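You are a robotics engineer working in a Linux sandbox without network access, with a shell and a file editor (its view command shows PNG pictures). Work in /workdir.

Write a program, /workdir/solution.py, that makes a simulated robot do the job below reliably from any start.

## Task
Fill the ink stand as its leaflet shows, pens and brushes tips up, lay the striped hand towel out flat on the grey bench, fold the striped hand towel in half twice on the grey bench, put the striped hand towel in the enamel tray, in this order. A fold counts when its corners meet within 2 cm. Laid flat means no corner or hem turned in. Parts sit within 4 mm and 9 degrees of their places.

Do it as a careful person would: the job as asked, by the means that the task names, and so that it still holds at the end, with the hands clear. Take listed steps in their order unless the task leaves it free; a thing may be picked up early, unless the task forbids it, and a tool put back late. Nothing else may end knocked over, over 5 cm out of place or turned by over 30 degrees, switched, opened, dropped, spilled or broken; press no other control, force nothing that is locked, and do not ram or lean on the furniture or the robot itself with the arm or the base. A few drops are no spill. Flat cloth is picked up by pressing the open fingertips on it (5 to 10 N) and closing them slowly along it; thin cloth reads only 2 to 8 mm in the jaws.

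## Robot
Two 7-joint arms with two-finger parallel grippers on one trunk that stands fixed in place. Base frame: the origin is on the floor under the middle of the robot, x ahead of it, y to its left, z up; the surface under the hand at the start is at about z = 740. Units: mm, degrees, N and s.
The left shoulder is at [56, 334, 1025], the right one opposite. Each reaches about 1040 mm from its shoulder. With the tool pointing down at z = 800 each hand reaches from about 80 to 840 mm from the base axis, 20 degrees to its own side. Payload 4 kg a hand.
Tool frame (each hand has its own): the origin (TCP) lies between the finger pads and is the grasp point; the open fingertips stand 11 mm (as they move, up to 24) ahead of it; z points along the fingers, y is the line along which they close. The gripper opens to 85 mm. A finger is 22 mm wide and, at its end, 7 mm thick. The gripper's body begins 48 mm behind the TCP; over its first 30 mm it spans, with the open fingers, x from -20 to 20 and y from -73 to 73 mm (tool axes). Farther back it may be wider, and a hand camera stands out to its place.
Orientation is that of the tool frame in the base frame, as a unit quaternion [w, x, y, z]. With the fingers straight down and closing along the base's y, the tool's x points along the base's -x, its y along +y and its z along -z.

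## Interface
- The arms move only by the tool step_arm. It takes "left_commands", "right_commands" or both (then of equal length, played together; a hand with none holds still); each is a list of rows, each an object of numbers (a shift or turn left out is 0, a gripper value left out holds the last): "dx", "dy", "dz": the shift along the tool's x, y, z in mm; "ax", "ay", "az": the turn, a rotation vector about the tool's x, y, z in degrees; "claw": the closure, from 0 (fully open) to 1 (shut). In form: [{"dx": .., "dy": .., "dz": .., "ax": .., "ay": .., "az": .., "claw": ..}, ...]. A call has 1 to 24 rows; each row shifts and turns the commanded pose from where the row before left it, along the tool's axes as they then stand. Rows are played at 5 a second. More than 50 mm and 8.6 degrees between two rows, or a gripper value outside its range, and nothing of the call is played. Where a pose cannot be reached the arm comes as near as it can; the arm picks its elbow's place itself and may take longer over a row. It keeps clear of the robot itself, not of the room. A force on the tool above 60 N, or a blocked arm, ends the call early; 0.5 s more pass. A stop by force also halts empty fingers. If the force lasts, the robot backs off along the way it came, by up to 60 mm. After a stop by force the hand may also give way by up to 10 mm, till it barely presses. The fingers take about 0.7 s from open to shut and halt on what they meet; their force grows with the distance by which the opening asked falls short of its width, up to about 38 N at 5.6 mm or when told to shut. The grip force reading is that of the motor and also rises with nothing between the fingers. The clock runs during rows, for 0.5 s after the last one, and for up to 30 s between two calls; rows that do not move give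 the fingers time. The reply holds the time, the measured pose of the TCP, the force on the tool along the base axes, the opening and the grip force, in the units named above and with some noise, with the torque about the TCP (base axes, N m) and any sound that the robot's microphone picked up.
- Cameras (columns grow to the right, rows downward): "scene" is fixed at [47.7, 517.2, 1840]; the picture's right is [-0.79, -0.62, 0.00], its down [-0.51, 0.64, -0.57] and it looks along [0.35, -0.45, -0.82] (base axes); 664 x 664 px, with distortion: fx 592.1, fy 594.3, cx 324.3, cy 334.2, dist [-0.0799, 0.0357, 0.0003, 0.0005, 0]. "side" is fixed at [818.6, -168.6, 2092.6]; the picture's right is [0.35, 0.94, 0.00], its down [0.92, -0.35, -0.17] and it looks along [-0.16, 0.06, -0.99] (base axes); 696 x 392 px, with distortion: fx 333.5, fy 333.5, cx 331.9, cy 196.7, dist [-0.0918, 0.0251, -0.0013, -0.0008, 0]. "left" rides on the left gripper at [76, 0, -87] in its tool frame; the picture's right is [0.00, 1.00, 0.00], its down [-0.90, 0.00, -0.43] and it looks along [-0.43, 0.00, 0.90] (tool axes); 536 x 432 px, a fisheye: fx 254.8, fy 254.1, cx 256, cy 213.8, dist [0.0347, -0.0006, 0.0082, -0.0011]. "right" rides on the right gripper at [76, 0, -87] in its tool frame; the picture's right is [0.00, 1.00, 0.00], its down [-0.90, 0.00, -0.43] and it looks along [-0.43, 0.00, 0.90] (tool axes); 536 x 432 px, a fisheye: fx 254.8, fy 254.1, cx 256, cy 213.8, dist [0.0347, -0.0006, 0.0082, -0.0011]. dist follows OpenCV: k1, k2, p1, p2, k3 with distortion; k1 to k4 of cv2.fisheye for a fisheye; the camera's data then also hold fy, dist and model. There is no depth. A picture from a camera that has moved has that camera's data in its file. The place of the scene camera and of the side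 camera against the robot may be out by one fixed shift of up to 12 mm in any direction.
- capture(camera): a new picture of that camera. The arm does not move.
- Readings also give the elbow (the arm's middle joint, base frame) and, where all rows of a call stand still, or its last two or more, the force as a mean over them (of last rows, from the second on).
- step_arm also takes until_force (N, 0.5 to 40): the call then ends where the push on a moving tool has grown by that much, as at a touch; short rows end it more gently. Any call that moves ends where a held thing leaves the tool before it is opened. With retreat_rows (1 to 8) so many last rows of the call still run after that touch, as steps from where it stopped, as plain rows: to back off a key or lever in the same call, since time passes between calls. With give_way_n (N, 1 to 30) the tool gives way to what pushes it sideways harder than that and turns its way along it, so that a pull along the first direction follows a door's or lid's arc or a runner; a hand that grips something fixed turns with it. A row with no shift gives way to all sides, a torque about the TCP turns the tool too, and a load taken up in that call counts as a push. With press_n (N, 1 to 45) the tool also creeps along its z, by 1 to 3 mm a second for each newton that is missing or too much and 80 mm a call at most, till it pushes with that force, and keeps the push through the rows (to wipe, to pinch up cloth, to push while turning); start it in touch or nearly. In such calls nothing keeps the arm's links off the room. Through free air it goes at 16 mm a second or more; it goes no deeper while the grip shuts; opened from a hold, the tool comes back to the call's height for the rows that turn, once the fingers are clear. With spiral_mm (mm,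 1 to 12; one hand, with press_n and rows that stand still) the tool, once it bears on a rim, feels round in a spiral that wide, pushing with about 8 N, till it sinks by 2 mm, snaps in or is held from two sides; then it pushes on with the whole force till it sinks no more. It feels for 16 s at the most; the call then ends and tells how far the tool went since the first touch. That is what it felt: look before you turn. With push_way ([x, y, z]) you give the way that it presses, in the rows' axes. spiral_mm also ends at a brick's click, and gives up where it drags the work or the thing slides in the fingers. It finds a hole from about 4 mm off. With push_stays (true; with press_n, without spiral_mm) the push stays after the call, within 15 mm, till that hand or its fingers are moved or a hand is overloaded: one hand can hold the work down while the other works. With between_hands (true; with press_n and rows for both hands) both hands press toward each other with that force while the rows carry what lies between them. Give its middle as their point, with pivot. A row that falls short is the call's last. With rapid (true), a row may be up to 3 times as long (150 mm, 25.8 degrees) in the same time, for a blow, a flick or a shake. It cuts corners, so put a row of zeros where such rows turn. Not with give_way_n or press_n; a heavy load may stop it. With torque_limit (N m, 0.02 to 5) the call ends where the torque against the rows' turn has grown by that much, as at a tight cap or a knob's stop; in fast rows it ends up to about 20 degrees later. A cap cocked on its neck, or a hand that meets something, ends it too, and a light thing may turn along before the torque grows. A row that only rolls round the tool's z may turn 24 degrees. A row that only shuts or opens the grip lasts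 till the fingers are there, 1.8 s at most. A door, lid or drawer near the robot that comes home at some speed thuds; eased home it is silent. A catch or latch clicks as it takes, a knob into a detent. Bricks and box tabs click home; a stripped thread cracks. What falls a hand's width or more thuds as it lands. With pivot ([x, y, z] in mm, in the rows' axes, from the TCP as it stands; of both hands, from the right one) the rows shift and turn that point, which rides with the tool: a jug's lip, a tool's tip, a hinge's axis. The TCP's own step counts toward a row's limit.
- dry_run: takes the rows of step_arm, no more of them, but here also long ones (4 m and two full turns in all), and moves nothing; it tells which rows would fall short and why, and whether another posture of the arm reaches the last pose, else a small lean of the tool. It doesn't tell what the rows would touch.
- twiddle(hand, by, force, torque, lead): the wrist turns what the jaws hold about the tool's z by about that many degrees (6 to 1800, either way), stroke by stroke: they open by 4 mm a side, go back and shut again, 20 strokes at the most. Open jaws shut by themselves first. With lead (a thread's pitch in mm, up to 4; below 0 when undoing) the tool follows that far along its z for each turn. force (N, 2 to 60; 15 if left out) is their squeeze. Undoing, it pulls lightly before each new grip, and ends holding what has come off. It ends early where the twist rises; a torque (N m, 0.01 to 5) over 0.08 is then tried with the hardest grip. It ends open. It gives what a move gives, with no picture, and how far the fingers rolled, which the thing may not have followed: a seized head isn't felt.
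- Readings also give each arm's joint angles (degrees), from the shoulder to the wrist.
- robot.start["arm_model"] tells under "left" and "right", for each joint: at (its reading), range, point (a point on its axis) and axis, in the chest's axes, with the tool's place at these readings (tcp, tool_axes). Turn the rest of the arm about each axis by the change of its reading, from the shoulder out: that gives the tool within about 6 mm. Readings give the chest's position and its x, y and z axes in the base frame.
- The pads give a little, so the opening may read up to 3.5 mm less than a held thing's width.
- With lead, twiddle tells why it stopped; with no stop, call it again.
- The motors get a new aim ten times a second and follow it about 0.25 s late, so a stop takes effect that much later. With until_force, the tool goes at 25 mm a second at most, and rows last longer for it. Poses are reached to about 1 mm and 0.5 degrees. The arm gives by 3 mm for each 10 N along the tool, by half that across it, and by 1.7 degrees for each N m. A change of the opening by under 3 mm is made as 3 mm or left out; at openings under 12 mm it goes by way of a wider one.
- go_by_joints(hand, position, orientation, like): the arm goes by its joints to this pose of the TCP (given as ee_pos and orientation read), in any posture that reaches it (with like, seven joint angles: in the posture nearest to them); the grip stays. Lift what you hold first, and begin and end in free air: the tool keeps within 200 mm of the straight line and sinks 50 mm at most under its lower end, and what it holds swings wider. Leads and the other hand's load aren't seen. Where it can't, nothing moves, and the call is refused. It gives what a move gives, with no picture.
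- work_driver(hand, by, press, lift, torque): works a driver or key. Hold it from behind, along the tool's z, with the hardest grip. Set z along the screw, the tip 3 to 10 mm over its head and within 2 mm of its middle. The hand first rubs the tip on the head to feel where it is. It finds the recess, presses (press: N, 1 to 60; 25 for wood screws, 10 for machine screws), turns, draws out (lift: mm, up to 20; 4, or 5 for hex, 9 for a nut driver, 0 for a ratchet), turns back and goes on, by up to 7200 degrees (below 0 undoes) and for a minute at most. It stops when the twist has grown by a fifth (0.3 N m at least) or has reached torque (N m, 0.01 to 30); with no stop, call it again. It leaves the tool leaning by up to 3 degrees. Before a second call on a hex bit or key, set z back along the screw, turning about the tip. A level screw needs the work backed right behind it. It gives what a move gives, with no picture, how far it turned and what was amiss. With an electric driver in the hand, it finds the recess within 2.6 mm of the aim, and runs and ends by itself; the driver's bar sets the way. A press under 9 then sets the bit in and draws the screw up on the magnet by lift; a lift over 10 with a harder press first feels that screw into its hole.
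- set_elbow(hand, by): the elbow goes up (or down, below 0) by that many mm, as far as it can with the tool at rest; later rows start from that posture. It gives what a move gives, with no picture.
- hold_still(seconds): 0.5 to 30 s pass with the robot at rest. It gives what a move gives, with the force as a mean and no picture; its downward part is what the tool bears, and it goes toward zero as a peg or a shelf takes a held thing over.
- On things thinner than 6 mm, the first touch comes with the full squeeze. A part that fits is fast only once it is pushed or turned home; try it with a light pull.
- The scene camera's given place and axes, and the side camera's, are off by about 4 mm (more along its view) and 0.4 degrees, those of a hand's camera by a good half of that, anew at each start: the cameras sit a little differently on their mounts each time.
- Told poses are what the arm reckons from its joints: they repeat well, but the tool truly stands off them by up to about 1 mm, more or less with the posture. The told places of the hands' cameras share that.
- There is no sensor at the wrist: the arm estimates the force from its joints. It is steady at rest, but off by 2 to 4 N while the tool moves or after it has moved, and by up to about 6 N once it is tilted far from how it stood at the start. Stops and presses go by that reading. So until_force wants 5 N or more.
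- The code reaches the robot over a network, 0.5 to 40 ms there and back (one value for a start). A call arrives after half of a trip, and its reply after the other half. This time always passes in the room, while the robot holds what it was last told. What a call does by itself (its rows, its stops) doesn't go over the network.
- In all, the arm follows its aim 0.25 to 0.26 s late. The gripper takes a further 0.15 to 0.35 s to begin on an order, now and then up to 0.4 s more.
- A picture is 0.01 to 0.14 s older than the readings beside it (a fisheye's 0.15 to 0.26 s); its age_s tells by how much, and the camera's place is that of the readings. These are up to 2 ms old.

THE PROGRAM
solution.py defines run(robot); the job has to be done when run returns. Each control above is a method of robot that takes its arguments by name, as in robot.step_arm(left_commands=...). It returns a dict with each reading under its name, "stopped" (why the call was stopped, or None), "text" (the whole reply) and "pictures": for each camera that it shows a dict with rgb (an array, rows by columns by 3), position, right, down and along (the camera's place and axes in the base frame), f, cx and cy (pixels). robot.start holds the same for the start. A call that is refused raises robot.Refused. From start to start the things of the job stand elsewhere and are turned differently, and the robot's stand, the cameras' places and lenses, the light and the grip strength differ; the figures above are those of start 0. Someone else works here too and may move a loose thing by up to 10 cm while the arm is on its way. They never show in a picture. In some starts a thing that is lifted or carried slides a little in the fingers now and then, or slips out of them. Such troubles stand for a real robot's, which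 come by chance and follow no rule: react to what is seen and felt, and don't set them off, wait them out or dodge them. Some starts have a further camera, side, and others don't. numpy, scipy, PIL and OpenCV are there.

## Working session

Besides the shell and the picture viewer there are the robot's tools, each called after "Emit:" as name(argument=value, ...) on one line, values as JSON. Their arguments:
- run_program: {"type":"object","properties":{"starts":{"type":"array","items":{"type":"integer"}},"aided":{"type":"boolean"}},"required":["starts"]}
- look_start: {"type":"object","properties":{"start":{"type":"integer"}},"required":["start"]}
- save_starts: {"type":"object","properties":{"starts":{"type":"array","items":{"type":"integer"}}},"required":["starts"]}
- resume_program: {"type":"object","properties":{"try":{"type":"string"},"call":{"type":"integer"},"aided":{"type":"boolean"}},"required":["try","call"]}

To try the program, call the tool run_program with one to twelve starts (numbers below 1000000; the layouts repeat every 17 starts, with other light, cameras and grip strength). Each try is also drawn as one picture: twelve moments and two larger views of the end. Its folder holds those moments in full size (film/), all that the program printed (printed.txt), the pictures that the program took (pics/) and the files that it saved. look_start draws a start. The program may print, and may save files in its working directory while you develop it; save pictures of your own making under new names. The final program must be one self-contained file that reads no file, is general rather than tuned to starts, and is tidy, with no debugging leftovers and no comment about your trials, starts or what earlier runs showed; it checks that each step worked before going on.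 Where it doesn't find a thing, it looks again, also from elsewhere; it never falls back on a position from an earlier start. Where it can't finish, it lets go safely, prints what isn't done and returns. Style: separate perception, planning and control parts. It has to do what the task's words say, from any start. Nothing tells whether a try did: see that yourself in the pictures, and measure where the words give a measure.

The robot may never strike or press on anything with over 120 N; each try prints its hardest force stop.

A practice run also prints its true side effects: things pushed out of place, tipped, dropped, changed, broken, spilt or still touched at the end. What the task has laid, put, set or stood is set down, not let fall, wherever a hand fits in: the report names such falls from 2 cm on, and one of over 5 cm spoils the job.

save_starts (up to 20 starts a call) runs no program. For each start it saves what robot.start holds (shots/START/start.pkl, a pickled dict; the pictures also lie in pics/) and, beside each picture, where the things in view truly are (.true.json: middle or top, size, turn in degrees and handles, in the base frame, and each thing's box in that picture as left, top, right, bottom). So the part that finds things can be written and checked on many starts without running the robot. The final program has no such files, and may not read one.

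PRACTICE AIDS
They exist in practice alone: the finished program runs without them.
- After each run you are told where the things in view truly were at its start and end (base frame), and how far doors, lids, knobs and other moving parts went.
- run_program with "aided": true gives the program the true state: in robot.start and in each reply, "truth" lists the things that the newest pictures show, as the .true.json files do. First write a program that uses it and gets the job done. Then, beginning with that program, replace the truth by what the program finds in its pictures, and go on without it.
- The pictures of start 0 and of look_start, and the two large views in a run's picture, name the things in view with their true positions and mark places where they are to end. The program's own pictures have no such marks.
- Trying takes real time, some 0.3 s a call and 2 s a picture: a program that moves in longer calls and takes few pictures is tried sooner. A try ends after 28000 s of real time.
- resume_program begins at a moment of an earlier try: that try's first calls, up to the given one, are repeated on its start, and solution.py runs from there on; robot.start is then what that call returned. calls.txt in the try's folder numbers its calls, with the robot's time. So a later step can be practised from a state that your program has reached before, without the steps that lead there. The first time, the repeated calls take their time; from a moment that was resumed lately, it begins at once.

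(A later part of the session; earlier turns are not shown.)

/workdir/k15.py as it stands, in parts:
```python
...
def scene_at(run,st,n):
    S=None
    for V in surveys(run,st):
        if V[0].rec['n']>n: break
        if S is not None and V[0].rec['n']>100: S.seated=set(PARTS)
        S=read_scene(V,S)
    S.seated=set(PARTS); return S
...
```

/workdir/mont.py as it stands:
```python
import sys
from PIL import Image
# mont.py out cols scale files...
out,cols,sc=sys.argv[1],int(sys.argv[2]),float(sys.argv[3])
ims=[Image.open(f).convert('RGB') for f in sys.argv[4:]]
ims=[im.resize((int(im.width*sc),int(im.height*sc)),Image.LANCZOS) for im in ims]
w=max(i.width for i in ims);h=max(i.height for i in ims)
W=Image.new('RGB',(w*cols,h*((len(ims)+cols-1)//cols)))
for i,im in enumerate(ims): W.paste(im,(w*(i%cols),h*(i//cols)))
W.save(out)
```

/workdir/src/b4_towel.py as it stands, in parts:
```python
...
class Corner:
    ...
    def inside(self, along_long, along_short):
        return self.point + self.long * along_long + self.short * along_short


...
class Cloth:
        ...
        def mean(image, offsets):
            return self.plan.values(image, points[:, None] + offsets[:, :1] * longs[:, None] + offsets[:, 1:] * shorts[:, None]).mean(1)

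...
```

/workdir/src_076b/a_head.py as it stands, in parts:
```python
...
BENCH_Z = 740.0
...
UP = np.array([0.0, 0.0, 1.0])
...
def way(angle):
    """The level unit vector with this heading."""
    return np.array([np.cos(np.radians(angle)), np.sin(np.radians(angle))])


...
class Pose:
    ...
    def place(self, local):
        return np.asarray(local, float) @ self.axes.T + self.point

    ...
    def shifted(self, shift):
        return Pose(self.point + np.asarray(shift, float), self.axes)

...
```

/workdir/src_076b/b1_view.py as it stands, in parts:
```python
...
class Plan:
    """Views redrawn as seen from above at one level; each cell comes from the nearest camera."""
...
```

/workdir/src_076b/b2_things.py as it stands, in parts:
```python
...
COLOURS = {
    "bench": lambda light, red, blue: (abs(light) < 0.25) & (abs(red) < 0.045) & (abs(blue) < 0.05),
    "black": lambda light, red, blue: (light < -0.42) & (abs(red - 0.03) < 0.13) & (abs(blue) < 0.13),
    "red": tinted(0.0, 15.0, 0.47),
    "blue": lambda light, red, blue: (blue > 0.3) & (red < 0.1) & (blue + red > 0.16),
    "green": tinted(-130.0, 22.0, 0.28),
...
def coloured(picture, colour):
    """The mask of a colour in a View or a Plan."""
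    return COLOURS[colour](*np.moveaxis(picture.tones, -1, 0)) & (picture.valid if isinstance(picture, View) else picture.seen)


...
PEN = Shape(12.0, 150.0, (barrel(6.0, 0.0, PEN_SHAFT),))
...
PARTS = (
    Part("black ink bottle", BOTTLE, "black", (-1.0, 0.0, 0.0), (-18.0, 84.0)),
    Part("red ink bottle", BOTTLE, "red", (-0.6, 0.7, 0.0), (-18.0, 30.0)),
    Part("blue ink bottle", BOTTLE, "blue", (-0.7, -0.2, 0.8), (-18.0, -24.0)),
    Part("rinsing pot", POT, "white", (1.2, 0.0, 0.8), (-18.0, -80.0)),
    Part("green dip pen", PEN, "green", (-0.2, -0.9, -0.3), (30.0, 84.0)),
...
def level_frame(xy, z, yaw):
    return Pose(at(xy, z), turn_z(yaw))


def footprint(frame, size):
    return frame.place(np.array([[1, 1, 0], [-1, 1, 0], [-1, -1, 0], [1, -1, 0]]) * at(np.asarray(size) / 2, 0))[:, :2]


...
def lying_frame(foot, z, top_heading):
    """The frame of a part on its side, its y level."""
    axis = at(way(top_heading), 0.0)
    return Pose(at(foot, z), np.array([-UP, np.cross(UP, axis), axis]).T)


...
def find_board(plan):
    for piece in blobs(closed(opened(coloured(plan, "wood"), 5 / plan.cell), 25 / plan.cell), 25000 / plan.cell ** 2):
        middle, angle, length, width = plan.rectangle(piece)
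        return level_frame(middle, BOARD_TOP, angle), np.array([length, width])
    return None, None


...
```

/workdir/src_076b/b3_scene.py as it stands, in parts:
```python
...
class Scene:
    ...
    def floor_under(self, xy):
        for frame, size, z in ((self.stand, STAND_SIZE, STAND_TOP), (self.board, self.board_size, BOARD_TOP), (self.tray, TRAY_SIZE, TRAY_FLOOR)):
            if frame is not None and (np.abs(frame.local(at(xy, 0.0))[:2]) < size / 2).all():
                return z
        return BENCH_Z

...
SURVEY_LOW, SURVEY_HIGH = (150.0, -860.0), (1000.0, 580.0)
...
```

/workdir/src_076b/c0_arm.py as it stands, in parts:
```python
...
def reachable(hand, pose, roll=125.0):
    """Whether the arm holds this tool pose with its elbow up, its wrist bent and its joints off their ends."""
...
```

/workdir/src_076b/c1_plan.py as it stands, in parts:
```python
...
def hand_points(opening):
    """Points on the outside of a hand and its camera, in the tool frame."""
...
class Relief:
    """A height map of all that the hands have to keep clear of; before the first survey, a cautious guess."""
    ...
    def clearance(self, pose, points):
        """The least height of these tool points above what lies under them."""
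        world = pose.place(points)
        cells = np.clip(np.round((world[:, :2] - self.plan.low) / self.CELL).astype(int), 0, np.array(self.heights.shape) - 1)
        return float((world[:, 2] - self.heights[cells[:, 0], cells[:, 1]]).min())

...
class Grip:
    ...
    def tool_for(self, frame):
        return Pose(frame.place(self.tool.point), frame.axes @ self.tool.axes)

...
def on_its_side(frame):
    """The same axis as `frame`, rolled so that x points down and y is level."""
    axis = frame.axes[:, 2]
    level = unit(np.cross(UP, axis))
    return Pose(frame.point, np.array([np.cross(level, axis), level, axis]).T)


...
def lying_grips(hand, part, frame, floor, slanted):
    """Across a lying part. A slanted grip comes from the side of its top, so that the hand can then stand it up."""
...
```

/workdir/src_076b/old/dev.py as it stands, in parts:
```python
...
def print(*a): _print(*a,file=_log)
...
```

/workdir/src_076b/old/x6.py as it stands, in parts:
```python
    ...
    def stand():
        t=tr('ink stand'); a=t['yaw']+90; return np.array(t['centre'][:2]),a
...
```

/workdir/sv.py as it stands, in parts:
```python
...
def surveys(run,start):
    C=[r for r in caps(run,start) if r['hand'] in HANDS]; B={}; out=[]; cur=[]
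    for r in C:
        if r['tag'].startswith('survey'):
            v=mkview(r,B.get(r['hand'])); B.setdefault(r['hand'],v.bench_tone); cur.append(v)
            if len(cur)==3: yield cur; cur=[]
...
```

```bash
cd /workdir; for f in a_head b1_view b2_things b3_scene c0_arm c1_plan d_hands e2_stand; do echo "--- $f"; diff src_048/$f.py src/$f.py; done | cut -c1-200 | head -120; cat > k34.py <<'E'
from k15 import *
np.set_printoptions(precision=1,suppress=True,linewidth=200)
S=scene_at(77,218,10); S.seated=set(PARTS[:4]); S.stand=level_frame((559.4,-127.2),S.stand.point[2],6.7)
part=PARTS[4]; frame=lying_frame(np.array([350.9,212.3])-way(-90)*PEN.height/2,761.5,-90) 
for ang in (-90,90):
    frame=lying_frame(np.array([350.9,212.3])-way(ang)*PEN.height/2,763.5,ang); R=Relief(S,without=part); solid=Relief(S,without=part,towel=False)
    fr=on_its_side(frame); floor=S.floor_under(frame.place(UP*70)); print(floor, S.board.point if S.board is not None else None)
    for g in lying_grips('right',part,fr,floor,True)+lying_grips('right',part,fr,floor,False)+lying_grips('left',part,fr,floor,False):
        t=g.tool_for(fr); print(ang,g.hand,t.point,reachable(g.hand,t),reachable(g.hand,t.shifted(UP*45)),solid.clearance(t,hand_points(g.opening)))
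im=np.uint8(np.clip((solid.heights-740)*2,0,255))[::-1,::-1]; cv2.imwrite('v/a.jpg',cv2.resize(im,None,fx=2,fy=2,interpolation=0))
E
python3 k34.py; cat src/b3_scene.py; sed -n 1,85p src/c1_plan.py
```

```text
--- a_head
7c7
< from dataclasses import dataclass, field
---
> from dataclasses import dataclass, field, replace
--- b1_view
--- b2_things
--- b3_scene
69c69
<     """Make a Scene from views that cover the bench. A stand or tray that is covered now is taken to be where it was `before`."""
---
>     """Make a Scene from views that cover the bench. A stand, tray or board that does not show now is taken to be where it was `before`."""
75c75
<     shaded = (np.abs(plan.tones[..., 1:]) < 0.06).all(-1) & (plan.tones[..., 0] < 0.15) & (plan.tones[..., 0] > -0.4)
---
>     shaded = (np.abs(plan.tones[..., 1:]) < 0.06).all(-1) & (plan.tones[..., 0] < 0.27) & (plan.tones[..., 0] > -0.4)
79a80,81
>         if board is None:
>             scene.board, scene.board_size = before.board, before.board_size
--- c0_arm
--- c1_plan
291a292,297
> def leaning_pose(hand, point, facing):
>     """The tool at a point, with the wrist leaning towards the shoulder as little as will do."""
>     poses = [Pose(point, tool_axes(facing, unit((shoulder(hand) - point)[:2]) * lean)) for lean in (0.0, 10.0, 20.0, 30.0, 40.0)]
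>     return next((pose for pose in poses if reachable(hand, pose, 140.0)), poses[0])
> 
> 
--- d_hands
15a16,19
>     @property
>     def time(self):
>         return float(self.reading["t"])
> 
--- e2_stand
45,47c45,49
<                 over = Pose(at(place - along * 15.0, high), tool_axes(heading(at(place, 0.0) - shoulder("right"))))
<                 if hands.move("right", tool.at_height(high), over, step=25.0) is None:
<                     hands.move("right", over.at_height(BENCH_Z + 200.0), Pose(at(place + along * 35.0, BENCH_Z + 55.0), over.axes), step=25.0)
---
>                 facing = heading(at(place, 0.0) - shoulder("right"))
>                 up, over = leaning_pose("right", at(handle, high), tool.yaw), leaning_pose("right", at(place - along * 15.0, high), facing)
>                 if hands.move("right", up, over, step=25.0) is None:
>                     down = at(place - along * 15.0, BENCH_Z + 200.0), at(place + along * 35.0, BENCH_Z + 55.0)
>                     hands.move("right", *(leaning_pose("right", point, facing) for point in down), step=25.0)
740.0 None
-90 right [350.9 225.3 771.5] False False -42.05469636017631
-90 right [350.9 227.3 771.5] True True -42.03531284346093
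-90 right [350.9 227.3 771.5] False False -42.03531284346093
-90 left [350.9 227.3 771.5] False True -42.03531284346093
-90 left [350.9 227.3 771.5] True True -42.03531284346093
740.0 None
90 right [350.9 199.3 771.5] False False -42.05469636017631
90 right [350.9 197.3 771.5] False False -42.03531284346093
90 right [350.9 197.3 771.5] True True -42.03531284346093
90 left [350.9 197.3 771.5] True True -42.03531284346093
90 left [350.9 197.3 771.5] False True -42.03531284346093
@dataclass
class Scene:
    """What is known of the bench: from a survey, and from closer looks since."""
    plan: Plan
    bench: np.ndarray
    bare: np.ndarray
    front: float
    leaflet: Pose
    behind: np.ndarray
    stand: Pose
    board: Pose
    board_size: np.ndarray
    tray: Pose
    towel: np.ndarray = None
    spots: dict = field(default_factory=dict)
    seated: set = field(default_factory=set)

    def resample(self, mask, plan):
        return self.plan.values(mask, plan.xy) > 0.5

    def furniture(self, plan, tray=True):
        """Mask in another plan of all that cannot be the towel on the bench."""
        mask = ~self.resample(self.bench & ~self.behind, plan)
        if self.board is not None:
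            mask |= plan.inside(footprint(self.board, self.board_size + 4.0)) & ~coloured(plan, "stripe") & (plan.tones[..., 2] < -0.15)
        if tray and self.tray is not None:
            mask |= plan.inside(footprint(self.tray, TRAY_SIZE + 14.0))
        return mask

    def floor_under(self, xy):
        for frame, size, z in ((self.stand, STAND_SIZE, STAND_TOP), (self.board, self.board_size, BOARD_TOP), (self.tray, TRAY_SIZE, TRAY_FLOOR)):
            if frame is not None and (np.abs(frame.local(at(xy, 0.0))[:2]) < size / 2).all():
                return z
        return BENCH_Z

    def towel_middle(self):
        return None if self.towel is None else self.plan.xy[self.towel].mean(0)

    def towel_seen(self, cloth):
        """Where the towel lay before, the bench is bare now."""
        if self.towel is not None:
            self.bare |= grown(self.towel, 8) & self.bench
        mask = cloth.plan.values(cloth.mask, self.plan.xy) > 0.5
        self.towel = mask if mask.any() else None

    def towel_moved(self, place):
        """Till it is seen again, the towel is taken to lie about a place."""
        if self.towel is not None:
            self.bare |= grown(self.towel, 8) & self.bench
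        self.towel = self.plan.inside(footprint(place, (200.0, 260.0)))

    def seat_of(self, part, turned=0.0):
        return level_frame(self.stand.place(at(part.seat, 0.0)), SEAT_Z, self.stand.yaw + turned)


SURVEY_LOW, SURVEY_HIGH = (150.0, -860.0), (1000.0, 580.0)


def find_bench(plan, before):
    """The mask of the bench's top and the x of its front edge, which things may hide in part."""
    grey = opened(closed(coloured(plan, "bench"), 2), 6)
    bench = hull_of(blobs(grey, 1)[0]) if before is None else grown(before.bench, 4)
    columns = (grey & bench).any(0) & (np.abs(plan.xy[0, :, 1] - plan.xy[bench][:, 1].mean()) < 450.0)
    front = float(np.percentile(plan.xy[(grey & bench)[:, columns].argmax(0), 0, 0], 30))
    return (bench if before is None else before.bench) & (plan.xy[..., 0] >= front), front


def read_scene(views, before):
    """Make a Scene from views that cover the bench. A stand, tray or board that does not show now is taken to be where it was `before`."""
    plan = Plan(views, SURVEY_LOW, SURVEY_HIGH, BENCH_Z + 20.0, 2.0)
    ground = Plan(views, SURVEY_LOW, SURVEY_HIGH, BENCH_Z, 2.0)
    bench, front = find_bench(ground, before)
    leaflet, behind = find_leaflet(plan)
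    board, board_size = find_board(plan)
    shaded = (np.abs(plan.tones[..., 1:]) < 0.06).all(-1) & (plan.tones[..., 0] < 0.27) & (plan.tones[..., 0] > -0.4)
    scene = Scene(plan, bench, closed(shaded & plan.seen, 3) & bench, front, leaflet, behind, find_stand(plan, behind),
                  board, board_size, find_tray(plan, behind | ~grown(bench, 20)))
    if before is not None:
        scene.stand, scene.tray, scene.seated = scene.stand or before.stand, scene.tray or before.tray, before.seated
        if board is None:
            scene.board, scene.board_size = before.board, before.board_size
    scene.towel = find_towel(plan, scene.furniture(plan))
    for part in PARTS:
        if part not in scene.seated:
            scene.spots[part] = loose_spots(part, views, scene, SURVEY_LOW, SURVEY_HIGH)
    return scene


def loose_spots(part, views, scene, low, high):
    """Places on the bench where a part may be; those on the stand or the towel come last."""
    spots = part_spots(part, views, low, high, lambda plan: ~scene.resample(shrunk(scene.bench, 5) & ~scene.behind, plan))
    inner = shrunk(scene.towel, 8) if scene.towel is not None else np.zeros_like(scene.bench)

    def doubt(spot):
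        return (scene.floor_under(spot) == STAND_TOP) + float(scene.plan.values(inner, spot))

    return sorted(spots, key=doubt)


def shows_seated(view, scene, part):
    """Whether the part shows where its seat would put it."""
    seat = scene.seat_of(part)
    if part.shape is POT:
        found = fit_pot([view], seat.point[:2], (SEAT_Z,))
        return found is not None and distance(found.point, seat.point) < 5.0
    points = np.outer(np.arange(60.0, 101.0, 4.0), UP) if part.shape is PEN else ring_points(6.0, BOTTLE.height)
    pixels = view.project(seat.place(points))
    light, red, blue = view.sample(view.tones, pixels).T
    if part.colour == "black":
        return bool(np.mean((np.abs(red - 0.03) < 0.1) & (light < 0.0)) > 0.7)
    return bool(view.sample(grown(coloured(view, part.colour), 1).astype(np.float32), pixels).mean() > 0.6)


# --------------------------------------------------------------------------------------
# Planning: clearance and grips
# --------------------------------------------------------------------------------------

def hand_points(opening):
    """Points on the outside of a hand and its camera, in the tool frame."""
    half, tip = opening / 2, FINGER_REACH - 13.0 * (opening / 85.0) ** 3
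    finger = np.vstack([box_points((-11, half, tip - 38), (11, half + 7, tip), 3),
                        box_points((-15, half, tip - 62), (15, half + 26, tip - 42), 3),
                        box_points((-20, 10, -78), (20, 50 + half * 0.55, -52), 3)])
    body = [ring_points(radius, z, 10) for radius, z in ((39, -85), (40, -110), (44, -140), (46, -180), (46, -230), (50, -300))]
    return np.vstack([finger, finger * [1, -1, 1], *body, CAMERA_MOUNT + box_points((-21, -21, -26), (21, 21, 14), 3)])


class Relief:
    """A height map of all that the hands have to keep clear of; before the first survey, a cautious guess."""

    CELL = 4.0

    def __init__(self, scene, without=None, towel=True):
        self.plan = plan = Plan([], (60.0, -1000.0), (1150.0, 760.0), BENCH_Z, self.CELL)
        if scene is None:
            self.heights, self.wall = BENCH_Z + np.where(plan.xy[..., 0] < 640.0, 190.0, 290.0), -650.0
            return
        bench = scene.resample(scene.bench, plan)
        known = np.zeros(bench.shape, bool)
        heights = np.full(bench.shape, BENCH_Z, np.float32)

        def add(mask, top):
            heights[mask] = np.maximum(heights, top)[mask]
            known[grown(mask, 14 / self.CELL)] = True

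        if scene.board is not None:
            add(plan.inside(footprint(scene.board, scene.board_size)), BOARD_TOP)
        if scene.tray is not None:
            floor = plan.inside(footprint(scene.tray, TRAY_SIZE - 30.0))
            add(floor, TRAY_FLOOR)
            add(plan.inside(footprint(scene.tray, TRAY_SIZE + 6.0)) & ~floor, TRAY_TOP)
        if scene.stand is not None:
            add(plan.inside(footprint(scene.stand, STAND_SIZE + 4.0)), STAND_TOP)
            for part in scene.seated - {without}:
                seat = scene.seat_of(part)
                if part.shape is BOTTLE:
                    add(plan.inside(footprint(seat, (32.0, 32.0))), SEAT_Z + 39.0)
                add(plan.near(seat.point, {BOTTLE: 12.0, POT: 19.0, PEN: 10.0}[part.shape]), SEAT_Z + part.shape.height)
        for part, spots in scene.spots.items():
            if part.shape is not PEN and spots and part not in scene.seated:
                add(plan.near(spots[0], 27.0), BENCH_Z if part is without else scene.floor_under(spots[0]) + part.shape.height)
        if scene.towel is not None:
            cloth = scene.resample(scene.towel, plan)
            rise = np.minimum(85.0, 15.0 + 2.0 * self.CELL * ndimage.distance_transform_edt(cloth))
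            add(cloth, BENCH_Z + rise * towel)
        if scene.leaflet is not None:
            local = scene.leaflet.local(np.dstack([plan.xy, heights]))
            add((local[..., 0] > -5.0) & (local[..., 0] < 280.0) & (np.abs(local[..., 1]) < 225.0), BENCH_Z + np.minimum(2.05 * (local[..., 0] + 5.0), 275.0))
        add(opened(shrunk(bench, 3) & scene.resample(scene.plan.seen & ~scene.bare, plan) & ~known, 2), BENCH_Z + 50.0)
        self.wall = float(plan.xy[bench][:, 1].min())
        heights[plan.xy[..., 1] < self.wall + 30.0] = 2000.0
        self.heights = heights
        free = bench & (heights < BENCH_Z + 1.0) & scene.resample(scene.plan.seen, plan)
        self.room = (ndimage.distance_transform_edt(free) * self.CELL).astype(np.float32)

    def clearance(self, pose, points):
        """The least height of these tool points above what lies under them."""
        world = pose.place(points)
        cells = np.clip(np.round((world[:, :2] - self.plan.low) / self.CELL).astype(int), 0, np.array(self.heights.shape) - 1)
        return float((world[:, 2] - self.heights[cells[:, 0], cells[:, 1]]).min())

    def free_places(self, room, cost, count=150):
        """Bare places of the bench with so much room around them, the cheapest first."""
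        places, rooms = self.plan.xy[::4, ::4].reshape(-1, 2), self.room[::4, ::4].ravel()
        places, rooms = places[rooms >= room], rooms[rooms >= room]
        return places[np.argsort(cost(places, rooms))][:count]


def crossing_level(hand, start, goal, relief, points):
    """The height at which a hand can go straight from above one pose to above another."""
    across = path_through(hand, [start.at_height(BENCH_Z), start.at_height(BENCH_Z), goal.at_height(BENCH_Z)], 8.0)
    return BENCH_Z + 22.0 - min(relief.clearance(pose, points) for pose in across)


@dataclass
class Swing:
    """A crossing by the joints, and the strain on the way up to it and down from it."""
    leaving: Pose
```

View /workdir/v/a.jpg

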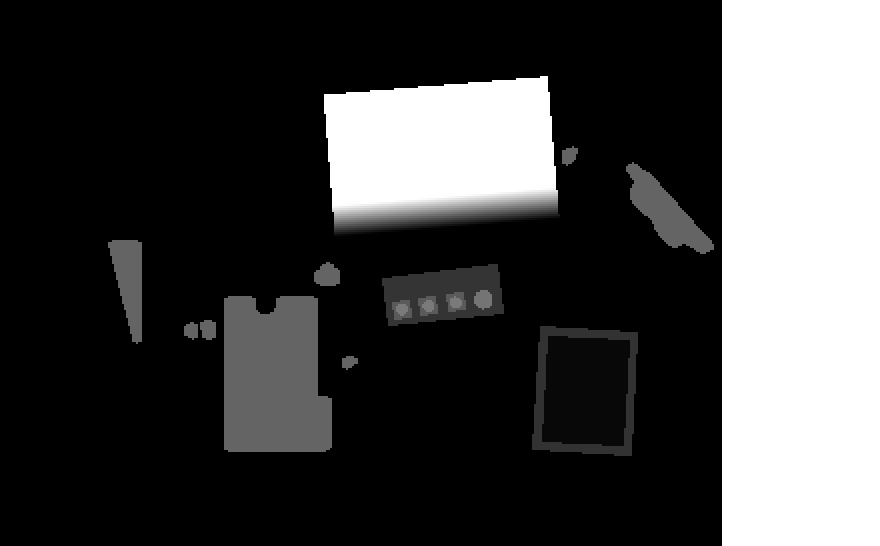

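```bash
cd /workdir; grep -n "def find_board" -A22 src/b2_things.py; grep -n "COLOURS\|def coloured" -A16 src/b2_things.py | sed -n 1,45p; cat sv.py | head -40; cat > k35.py <<'E'
from k15 import *
import glob
np.set_printoptions(precision=2,suppress=True,linewidth=200)
for st in (218,204,205,206,208,210,211,212,213,214,217,220):
    V=next(iter(surveys(77,st))); plan=Plan(V,SURVEY_LOW,SURVEY_HIGH,BENCH_Z+20.,2.); b,s=find_board(plan)
    T={t['name']:t for v in V for t in v.rec['truth']}; c=np.array(T['pen board']['centre'][:2]); m=plan.inside(footprint(level_frame(c,740,0),(280,150)))
    print(st,b and b.point,s,'tones',np.percentile(plan.tones[m],(25,50,75),axis=0).T.ravel(),'share %.2f'%coloured(plan,'board')[m].mean() if 'board' in COLOURS else '')
    if st==218:
        t=plan.tones; g=t[...,0]-(t[...,1]+t[...,2])/3; im=np.uint8(np.clip(np.exp(np.stack([g+t[...,2],g,g+t[...,1]],-1))*125,0,255)); cv2.imwrite('v/a.jpg',im[::-1,::-1])
E
python3 k35.py
```

```text
206:def find_board(plan):
207-    for piece in blobs(closed(opened(coloured(plan, "wood"), 5 / plan.cell), 25 / plan.cell), 25000 / plan.cell ** 2):
208-        middle, angle, length, width = plan.rectangle(piece)
209-        return level_frame(middle, BOARD_TOP, angle), np.array([length, width])
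210-    return None, None
211-
212-
213-def find_tray(plan, hidden=None):
214-    """The tray's rim, from its broad white floor."""
215-    white = coloured(plan, "white") if hidden is None else coloured(plan, "white") & ~hidden
216-    white = closed(white, 10 / plan.cell) & ~grown(coloured(plan, "stripe"), 6 / plan.cell)
217-    for piece in blobs(opened(white, 28 / plan.cell), 22000 / plan.cell ** 2):
218-        middle, angle, length, width = plan.rectangle(piece)
219-        if 205 < length < 275 and 160 < width < 225:
220-            return level_frame(middle, TRAY_TOP, angle)
221-    return None
222-
223-
224-def find_towel(plan, hidden):
225-    """The mask of the towel: the cream and blue patch that has the most stripes."""
226-    stripes = coloured(plan, "stripe") & ~hidden
227-    cloth = (coloured(plan, "cream") | stripes | coloured(plan, "white")) & ~hidden
228-    pieces = blobs(opened(closed(cloth, 4 / plan.cell), 4 / plan.cell), 3000 / plan.cell ** 2)
22:COLOURS = {
23-    "bench": lambda light, red, blue: (abs(light) < 0.25) & (abs(red) < 0.045) & (abs(blue) < 0.05),
24-    "black": lambda light, red, blue: (light < -0.42) & (abs(red - 0.03) < 0.13) & (abs(blue) < 0.13),
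25-    "red": tinted(0.0, 15.0, 0.47),
26-    "blue": lambda light, red, blue: (blue > 0.3) & (red < 0.1) & (blue + red > 0.16),
27-    "green": tinted(-130.0, 22.0, 0.28),
28-    "orange": tinted(-52.0, 14.0, 0.47),
29-    "purple": tinted(56.0, 22.0, 0.3),
30-    "yellow": tinted(-85.0, 16.0, 0.42),
31-    "white": lambda light, red, blue: (light > 0.14) & (abs(red - 0.05) < 0.075) & (abs(blue + 0.01) < 0.075),
32-    "brown": lambda light, red, blue: (light < -0.1) & (red > 0.15) & (red < 0.52) & (blue > -0.4) & (blue < 0.0),
33-    "wood": lambda light, red, blue: (light > -0.1) & (red > 0.11) & (red < 0.3) & (blue > -0.5) & (blue < -0.18),
34-    "stripe": lambda light, red, blue: (blue - red > 0.16) & (blue > 0.04) & (red < -0.04) & (blue + red < 0.17),
35-    "cream": lambda light, red, blue: (light > -0.55) & (red > 0.045) & (red < 0.19) & (blue < -0.045) & (blue > -0.21),
36-}
37-
38-
39:def coloured(picture, colour):
40-    """The mask of a colour in a View or a Plan."""
41:    return COLOURS[colour](*np.moveaxis(picture.tones, -1, 0)) & (picture.valid if isinstance(picture, View) else picture.seen)
42-
43-
44-def ring_points(radius, z, count=16):
45-    return np.array([at(way(angle) * radius, z) for angle in np.arange(count) * 360.0 / count])
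46-
47-
48-@dataclass(frozen=True, eq=False)
49-class Shape:
50-    """A kind of part. Its frame has the origin in the middle of its foot and z along its axis."""
51-    width: float
52-    height: float
53-    pieces: tuple
54-
55-
56-def barrel(radius, low, high):
57-    return np.vstack([ring_points(radius, low), ring_points(radius, high)])
--
400:    own, ground = (COLOURS[colour](*np.moveaxis(tones, -1, 0)) for colour in (part.colour, "brown"))
401-    if own.sum() < 1000 or ground.sum() < 1000:
402-        return None
403-    own, ground = (np.median(tones[mask], 0)[1:] for mask in (own, ground))
404-    band = blobs(opened((tones[..., 1:] - ground) @ (own - ground) > 0.5 * (own - ground) @ (own - ground), 5))[0]
405-    end = np.flatnonzero(band.sum(1) >= 12)[-1]
406-    if not 60 < end < len(along) - 4:
407-        return None
# evaluate the surveys of recorded runs: python3 sv.py RUN [RUN..]
from tl import *
def surveys(run,start):
    C=[r for r in caps(run,start) if r['hand'] in HANDS]; B={}; out=[]; cur=[]
    for r in C:
        if r['tag'].startswith('survey'):
            v=mkview(r,B.get(r['hand'])); B.setdefault(r['hand'],v.bench_tone); cur.append(v)
            if len(cur)==3: yield cur; cur=[]
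def truth(V):
    T={}
    for v in V: T.update(v.rec['T'])
    return T
if __name__=='__main__':
  for run in map(int,sys.argv[1:]):
    for d in sorted(glob.glob('runs/%03d_start*'%run)):
        st=int(d.split('start')[1]); S=None; line=[]
        for k,V in enumerate(surveys(run,st)):
            if k>3: break
            try: S=read_scene(V,S)
            except Exception as e: line.append('CRASH %s'%e); continue
            T=truth(V); bad=[]
            for p in PARTS:
                t=T.get(p.name)
                if not t: bad.append(p.colour+':unseen'); continue
                if 'ink stand' in T and distance(t['centre'],T['ink stand']['centre'])<100 and t['tilt']<5 and t['centre'][2]>768: continue
                ds=[distance(s,t['centre']) for s in S.spots[p]]; ok=[i for i,x in enumerate(ds) if x<(45 if p.shape is PEN else 30)]
                if not ok: bad.append(p.colour+':MISS')
                elif ok[0]: bad.append(p.colour+':#%d'%ok[0])
            for n,x in (('stand',S.stand),('tray',S.tray),('board',S.board),('towel',S.towel),('leaflet',S.leaflet)):
                if x is None: bad.append('no '+n)
            line.append('[%d %s]'%(V[0].rec['n'],' '.join(bad)))
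        print(run,st,st%17,*line,flush=True)
218 None None tones [-0.12  0.03  0.12  0.    0.08  0.2  -0.32 -0.26 -0.2 ] 
204 [444. 269. 749.] [310. 184.] tones [-0.17  0.05  0.17  0.2   0.22  0.23 -0.32 -0.29 -0.26] 
205 [405. 170. 749.] [308. 210.] tones [-0.17  0.03  0.14  0.15  0.19  0.22 -0.33 -0.3  -0.25] 
206 [401. 206. 749.] [308. 206.] tones [-0.16  0.09  0.18  0.18  0.21  0.22 -0.34 -0.31 -0.27] 
208 [446. 208. 749.] [310. 198.] tones [-0.13  0.08  0.15  0.07  0.13  0.21 -0.31 -0.28 -0.23] 
210 [401. 208. 749.] [312. 198.] tones [-0.17  0.    0.13  0.12  0.17  0.22 -0.34 -0.28 -0.24] 
211 [401. 113. 749.] [312. 200.] tones [-0.17  0.03  0.19  0.19  0.21  0.23 -0.32 -0.29 -0.26] 
212 [497. 209. 749.] [312. 200.] tones [-0.14  0.04  0.17  0.17  0.2   0.21 -0.33 -0.29 -0.26] 
213 [403. 117. 749.] [308. 196.] tones [-0.17  0.04  0.17  0.18  0.21  0.23 -0.34 -0.31 -0.26] 
214 [403. 207. 749.] [312. 196.] tones [-0.13  0.09  0.19  0.18  0.21  0.22 -0.35 -0.31 -0.26] 
217 [400. 162. 749.] [310. 202.] tones [-0.19  0.07  0.18  0.18  0.21  0.23 -0.35 -0.31 -0.27] 
220 [403. 211. 749.] [312. 204.] tones [-0.15  0.1   0.18  0.17  0.2   0.22 -0.33 -0.3  -0.26] 
```

```bash
cd /workdir; grep -n '"wood"' src/[a-e]*.py | cut -c1-120; sed -n 150,178p runs/077_start213/log.txt | cut -c1-170; awk 'NR<550' runs/077_start204/log.txt | grep -n "^\* " | grep -v "strain\|touch" | sed -n 14,120p | cut -c1-125
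```

```text
src/b2_things.py:33:    "wood": lambda light, red, blue: (light > -0.1) & (red > 0.11) & (red < 0.3) & (blue > -0.5) & (
src/b2_things.py:207:    for piece in blobs(closed(opened(coloured(plan, "wood"), 5 / plan.cell), 25 / plan.cell), 25000
  #150 t234 R 1 [ 598.2 -130.2  826.6] w12.8 g21 F [ 0.   1.3 -1.9] {'until_force': 6.0} in row 1 (right hand): the force on the tool changed by as much as was asked; the
* touch green 1.35 TRUE off [ 1.6 18.  20. ] yaw 181 tilt 2 stand [561.0, -218.0] -88.0
  #152 cap right lower_pen<insert wall 429
* sight green [-0.98  3.51  1.55] [ 0.25  0.25 20.  ] 1.29 TRUE off [ 1.5 17.  20. ] yaw 181 tilt 2 stand [561.0, -218.0] -88.0
* end green -0.75 0.00
  #153 t236 R 5 [ 599.8 -152.1  829.9] w12.8 g21 F [-0.5  0.8 -1.9]  
* touch green over TRUE off [ 2.8 -4.1 24. ] yaw 181 tilt 2 stand [561.0, -218.0] -88.0
  #154 t238 R 1 [ 600.3 -151.9  816.2] w12.8 g21 F [ 0.5  0.9 -3.8] {'until_force': 6.0} in row 1 (right hand): the force on the tool changed by as much as was asked; the
* touch green 10.20 TRUE off [ 3.8 -5.1 10. ] yaw 182 tilt 5 stand [561.0, -218.0] -88.0
  #155 t239 R 3 [ 601.  -152.   813.5] w13.1 g21 F [-0.5  0.1  7.1] {'press_n': 10.0, 'push_way': [0.65, 0.0, 0.76]} 
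* spiral green 12.90 TRUE off [ 4.8 -5.2  8. ] yaw 182 tilt 6 stand [561.0, -218.0] -88.0
  #156 t240 R 2 [ 599.9 -152.2  835.2] w12.8 g21 F [ 0.2  0.  -8.9]  
  #157 t243 R 24 [ 633.3 -147.5  867.2] w0.0 g16 F [ 0.7  1.8 -3.8]  in row 12 (right hand): the held thing left the tool; the commanded pose is now th
  #158 t246 R 12 [ 633.2 -179.1  854.3] w85.1 g0 F [ 1.1  1.4 -1.5]  
  #160 cap right look_down<examine wall 451
  #161 t248 R 2 [ 616.2 -121.4  854.4] w85.1 g0 F [-0.6  0.4 -2.2]  
  #163 cap right look_down<examine wall 454
  #164 t250 R 2 [616.5 -66.8 879.4] w85.1 g0 F [-0.5  0.5 -1.3]  
  #166 cap right examine<locate wall 457
* examine green None c0.66
  #167 t254 R 14 [ 428.2 -350.4 1076.4] w85.1 g0 F [-1.3 -0.2 -1.3]  
  #168 t256 L 5 [ 429.2  279.7 1076.6] w85.1 g0 F [ 0.   0.6 -1.4]  
  #170 cap left survey<locate wall 466
  #172 cap right survey<locate wall 469
  #173 t260 L 5 [ 380.   489.1 1081. ] w85.1 g0 F [ 0.8  1.3 -1. ]  
  #174 t263 R 7 [ 439.3  -70.8 1075.5] w85.1 g0 F [-0.4  1.1 -1.1]  
  #176 cap right survey<locate wall 476
  #177 t268 R 7 [ 398.5 -185.8  855.2] w40.0 g0 F [ 0.2  0.9 -2.1]  
  #178 t272 R 2 [ 397.5 -186.   785. ] w40.0 g0 F [ 0.8  0.2 -3. ] {'until_force': 8.0} 
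95:* seated white TRUE off [-0.8  0.6  0. ] yaw 126 tilt 0 stand [608.0, -88.0] -88.0
101:* examine green [397.4 266.8 762.7] yaw 0.0 tilt 90 ERR [-2.6  2.8 -1.3] 0.0 c0.83
102:* plan green right seat
117:* end green -0.50 1.75
122:* sight green [-2.41  2.61  2.59] [ 0.5  -0.25 20.  ] 1.56 TRUE off [-2.4 19.1 20. ] yaw 238 tilt 0 stand [608.0, -88.0] 
123:* end green -0.50 1.00
130:* seated green TRUE off [ 0.9 -1.   0. ] yaw 237 tilt 0 stand [608.0, -88.0] -88.0
135:* examine orange [313.  264.3 763.7] yaw 0.0 tilt 90 ERR [-1.   0.3 -0.3] 0.0 c0.73
136:* plan orange right lay
152:* examine orange [328.8   5.  746.5] yaw 0.0 tilt 90 ERR [-0.2  0.   0.5] 30.0 c0.88
153:* plan orange right seat
162:* end orange -3.25 0.50
171:* examine orange [363.2   8.6 745.9] yaw 0.0 tilt 90 ERR [-0.8  0.6 -0.1] -30.0 c0.88
172:* plan orange right seat
180:* end orange -4.75 -0.75
189:* examine orange [363.2   7.9 746.3] yaw 0.0 tilt 90 ERR [-0.8  0.9  0.3] -30.0 c0.88
190:* plan orange right seat
198:* end orange -2.50 0.75
207:* examine orange [363.2   7.4 746.1] yaw 0.0 tilt 90 ERR [-0.8  0.4  0.1] -30.0 c0.88
208:* plan orange right seat
216:* end orange -4.00 -0.75
225:* examine orange [363.5   8.1 746. ] yaw 0.0 tilt 90 ERR [-0.5  0.1  0. ] -30.0 c0.88
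226:* plan orange right seat
234:* end orange -2.75 0.50
243:* examine orange [363.6   6.9 746.3] yaw 0.0 tilt 90 ERR [-0.4  0.9  0.3] -31.0 c0.88
244:* plan orange right seat
252:* end orange -2.75 1.00
261:* examine orange [363.2   7.  746.2] yaw 0.0 tilt 90 ERR [-0.8  1.   0.2] -30.0 c0.88
262:* plan orange right seat
270:* end orange -3.00 0.50
279:* examine orange [363.6   7.7 746.2] yaw 0.0 tilt 90 ERR [-0.4  0.7  0.2] -30.0 c0.88
280:* plan orange right seat
288:* end orange -3.50 0.00
298:* examine purple [440.5 266.8 763.5] yaw 0.0 tilt 90 ERR [-2.5  2.8 -0.5] 0.0 c0.83
299:* plan purple right seat
314:* end purple -0.75 1.75
319:* sight purple [-1.66  1.62  2.78] [ 0.25  0.   20.  ] 1.58 TRUE off [-2.2 17.  20. ] yaw 240 tilt 0 stand [608.0, -88.0]
320:* end purple -0.75 0.75
326:* spiral purple 8.60 TRUE off [ 0.1 -1.1 12. ] yaw 240 tilt 0 stand [608.0, -88.0] -88.0
339:* examine purple [ 651.5 -297.8  744.6] yaw 0.0 tilt 90 ERR [-1.5  0.2 -1.4] -2.0 c0.77
340:* plan purple right seat
348:* end purple -3.00 -0.75
353:* sight purple [-1.9   1.76  0.45] [ 0.    0.25 20.  ] 1.56 TRUE off [-0.1 18.5 20. ] yaw 240 tilt 0 stand [608.0, -89.0]
354:* end purple -3.00 -1.50
361:* seated purple TRUE off [-0.4  0.5  0. ] yaw 240 tilt 0 stand [608.0, -89.0] -89.0
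367:* examine yellow [354.2 266.9 762.3] yaw 0.0 tilt 90 ERR [-2.8  2.9 -1.7] 0.0 c0.79
368:* plan yellow right lay
383:* examine yellow [444.1 102.9 746.5] yaw 0.0 tilt 90 ERR [-1.9  0.9  0.5] -30.0 c0.88
384:* plan yellow right seat
394:* end yellow -2.00 1.25
403:* examine yellow [364.3   6.1 758. ] yaw 0.0 tilt 90 ERR [-0.7  1.1  1. ] -31.0 c0.87
404:* plan yellow right seat
412:* end yellow -3.50 0.25
424:* examine yellow [362.7   7.4 758.7] yaw 0.0 tilt 90 ERR [-1.3  0.4  1.7] -30.0 c0.87
425:* plan yellow right seat
433:* end yellow -1.75 1.25
442:* examine yellow [363.8   7.5 758.5] yaw 0.0 tilt 90 ERR [-1.2  0.5  1.5] -30.0 c0.87
443:* plan yellow right seat
451:* end yellow -2.50 1.25
460:* examine yellow [363.1   7.8 758.1] yaw 0.0 tilt 90 ERR [-0.9  0.8  1.1] -30.0 c0.87
461:* plan yellow right seat
469:* end yellow -3.00 0.50
478:* examine yellow [363.8   7.8 758.8] yaw 0.0 tilt 90 ERR [-1.2  0.8  1.8] -30.0 c0.87
479:* plan yellow right seat
487:* end yellow -1.75 2.00
496:* examine yellow [364.3   8.4 758.9] yaw 0.0 tilt 90 ERR [-0.7  0.4  1.9] -30.0 c0.87
497:* plan yellow right seat
505:* end yellow -2.75 1.00
514:* examine yellow [363.3   8.1 758.6] yaw 0.0 tilt 90 ERR [-0.7  1.1  1.6] -30.0 c0.87
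515:* plan yellow right seat
523:* end yellow -3.00 0.50
536:* examine orange None c0.87
546:* CRASH Traceback (most recent call last):
```

```bash
cd /workdir; for s in 204 208 213 218; do ls runs/077_start$s/i*.jpg | tr '\n' ' '; echo; done; sed -n '/#384 t719 fold spread/,/again/p' runs/077_start213/log.txt | cut -c1-200; python3 mont.py v/t.jpg 4 1.0 runs/077_start213/i361.jpg runs/077_start213/i376.jpg runs/077_start213/i384.jpg runs/077_start213/i400.jpg runs/077_start218/i288.jpg runs/077_start218/i309.jpg runs/077_start218/i530.jpg runs/077_start218/i551.jpg
```

```text
runs/077_start204/i565.jpg runs/077_start204/i579.jpg runs/077_start204/i594.jpg runs/077_start204/i608.jpg runs/077_start204/i620.jpg runs/077_start204/i635.jpg runs/077_start204/i654.jpg runs/077_start204/i668.jpg runs/077_start204/i670.jpg runs/077_start204/i680.jpg runs/077_start204/i693.jpg runs/077_start204/i710.jpg 
runs/077_start208/i445.jpg runs/077_start208/i461.jpg runs/077_start208/i475.jpg runs/077_start208/i477.jpg runs/077_start208/i487.jpg runs/077_start208/i500.jpg runs/077_start208/i515.jpg runs/077_start208/i517.jpg runs/077_start208/i527.jpg runs/077_start208/i540.jpg runs/077_start208/i555.jpg runs/077_start208/i557.jpg runs/077_start208/i567.jpg runs/077_start208/i581.jpg runs/077_start208/i596.jpg runs/077_start208/i598.jpg runs/077_start208/i608.jpg runs/077_start208/i623.jpg runs/077_start208/i644.jpg runs/077_start208/i658.jpg runs/077_start208/i660.jpg runs/077_start208/i670.jpg runs/077_start208/i685.jpg runs/077_start208/i687.jpg runs/077_start208/i697.jpg 
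runs/077_start213/i194.jpg runs/077_start213/i209.jpg runs/077_start213/i228.jpg runs/077_start213/i241.jpg runs/077_start213/i243.jpg runs/077_start213/i255.jpg runs/077_start213/i271.jpg runs/077_start213/i285.jpg runs/077_start213/i300.jpg runs/077_start213/i302.jpg runs/077_start213/i312.jpg runs/077_start213/i328.jpg runs/077_start213/i343.jpg runs/077_start213/i361.jpg runs/077_start213/i376.jpg runs/077_start213/i384.jpg runs/077_start213/i400.jpg runs/077_start213/i432.jpg runs/077_start213/i449.jpg runs/077_start213/i462.jpg runs/077_start213/i473.jpg runs/077_start213/i489.jpg runs/077_start213/i503.jpg runs/077_start213/i514.jpg runs/077_start213/i532.jpg runs/077_start213/i547.jpg runs/077_start213/i569.jpg runs/077_start213/i583.jpg runs/077_start213/i597.jpg 
runs/077_start218/i217.jpg runs/077_start218/i231.jpg runs/077_start218/i244.jpg runs/077_start218/i246.jpg runs/077_start218/i256.jpg runs/077_start218/i269.jpg runs/077_start218/i288.jpg runs/077_start218/i301.jpg runs/077_start218/i309.jpg runs/077_start218/i315.jpg runs/077_start218/i331.jpg runs/077_start218/i342.jpg runs/077_start218/i358.jpg runs/077_start218/i372.jpg runs/077_start218/i383.jpg runs/077_start218/i397.jpg runs/077_start218/i412.jpg runs/077_start218/i423.jpg runs/077_start218/i440.jpg runs/077_start218/i460.jpg runs/077_start218/i473.jpg runs/077_start218/i475.jpg runs/077_start218/i485.jpg runs/077_start218/i498.jpg runs/077_start218/i511.jpg runs/077_start218/i530.jpg runs/077_start218/i543.jpg runs/077_start218/i551.jpg runs/077_start218/i557.jpg runs/077_start218/i575.jpg runs/077_start218/i589.jpg runs/077_start218/i603.jpg runs/077_start218/i614.jpg 
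* #384 t719 fold spread 4.8 meet [ 9  7  5  6  3 12] y [-102 -107 -101 -102] x [68 66 71 77] | open 0.25 top 29 z [4 4 3 1]
  #385 t722 R 8 [ 319.4 -498.2  990.4] w85.1 g0 F [-0.7  2.5 -3. ]  
  #387 cap right look_down<look_down wall 1967
* strain right 3.79 -4.39 [-46.2   31.13 -76.73 128.78  36.94  47.33 -54.28]
  #388 t730 go_by_joints right [-46.2  31.1 -76.7 128.8  36.9  47.3 -54.3] [-45.1  29.2 -73.9 128.5  34.1  46.3 -50.7] None
  #389 t731 R 1 [ 332.3 -256.8  848.3] w56.3 g0 F [ 1.2  1.1 -2.2]  
  #390 t734 R 2 [ 332.6 -256.7  773.6] w56.3 g0 F [ 0.1  4.  -2.1] {'until_force': 10.0} 
  #391 t736 R 7 [ 332.3 -256.5  760.9] w58.3 g3 F [0.4 0.5 8.8] {'press_n': 9.0} 
  #392 t739 R 8 [ 332.3 -227.8  766.4] w10.4 g20 F [ 0.3 -0.4  6.7] {'press_n': 9.0} 
  #393 t740 R 1 [ 332.9 -227.6  776. ] w10.1 g17 F [-0.4  0.4 -0.5]  
* #393 t740 took {'right': (10.1, None)} lay [1 2 0] [ 6  0 -2] r->c1:142 | open 0.21 top 46 z [4 4 3 1]
  #394 t745 R 24 [ 361.8 -471.8  835.5] w8.8 g14 F [ 1.   2.  -2.3]  
  #395 t748 R 10 [ 349.5 -540.9  779.7] w8.8 g15 F [ 0.7  1.9 -0.6]  
* #395 t748 fold dragged meet [43  7 12 23 20 31] y [-416 -409 -404 -391] x [ 85  95 101 120] | open 0.23 top 47 z [5 5 6 9]
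  #396 t749 R 3 [ 347.9 -551.   779.4] w29.5 g0 F [ 0.2  1.7 -1.2]  
  #397 t750 R 3 [ 348.2 -550.7  839.4] w29.5 g0 F [-0.2  1.2 -1.3]  
  #398 t752 R 4 [ 319.5 -494.7  987.4] w85.1 g0 F [ 0.2  2.7 -4.1]  
  #400 cap right look_down<look_down wall 2087
* #400 t753 fold seen area 0.54 in tray [ 385.4 -494.1] -10.7 False [160.4 131.7] meet [40  7 10 22 18 30] y [-415 -409 -404 -391] x [ 86  95 101 119] | open 0.25 top 35 z [6 5 6 8]
* again
```

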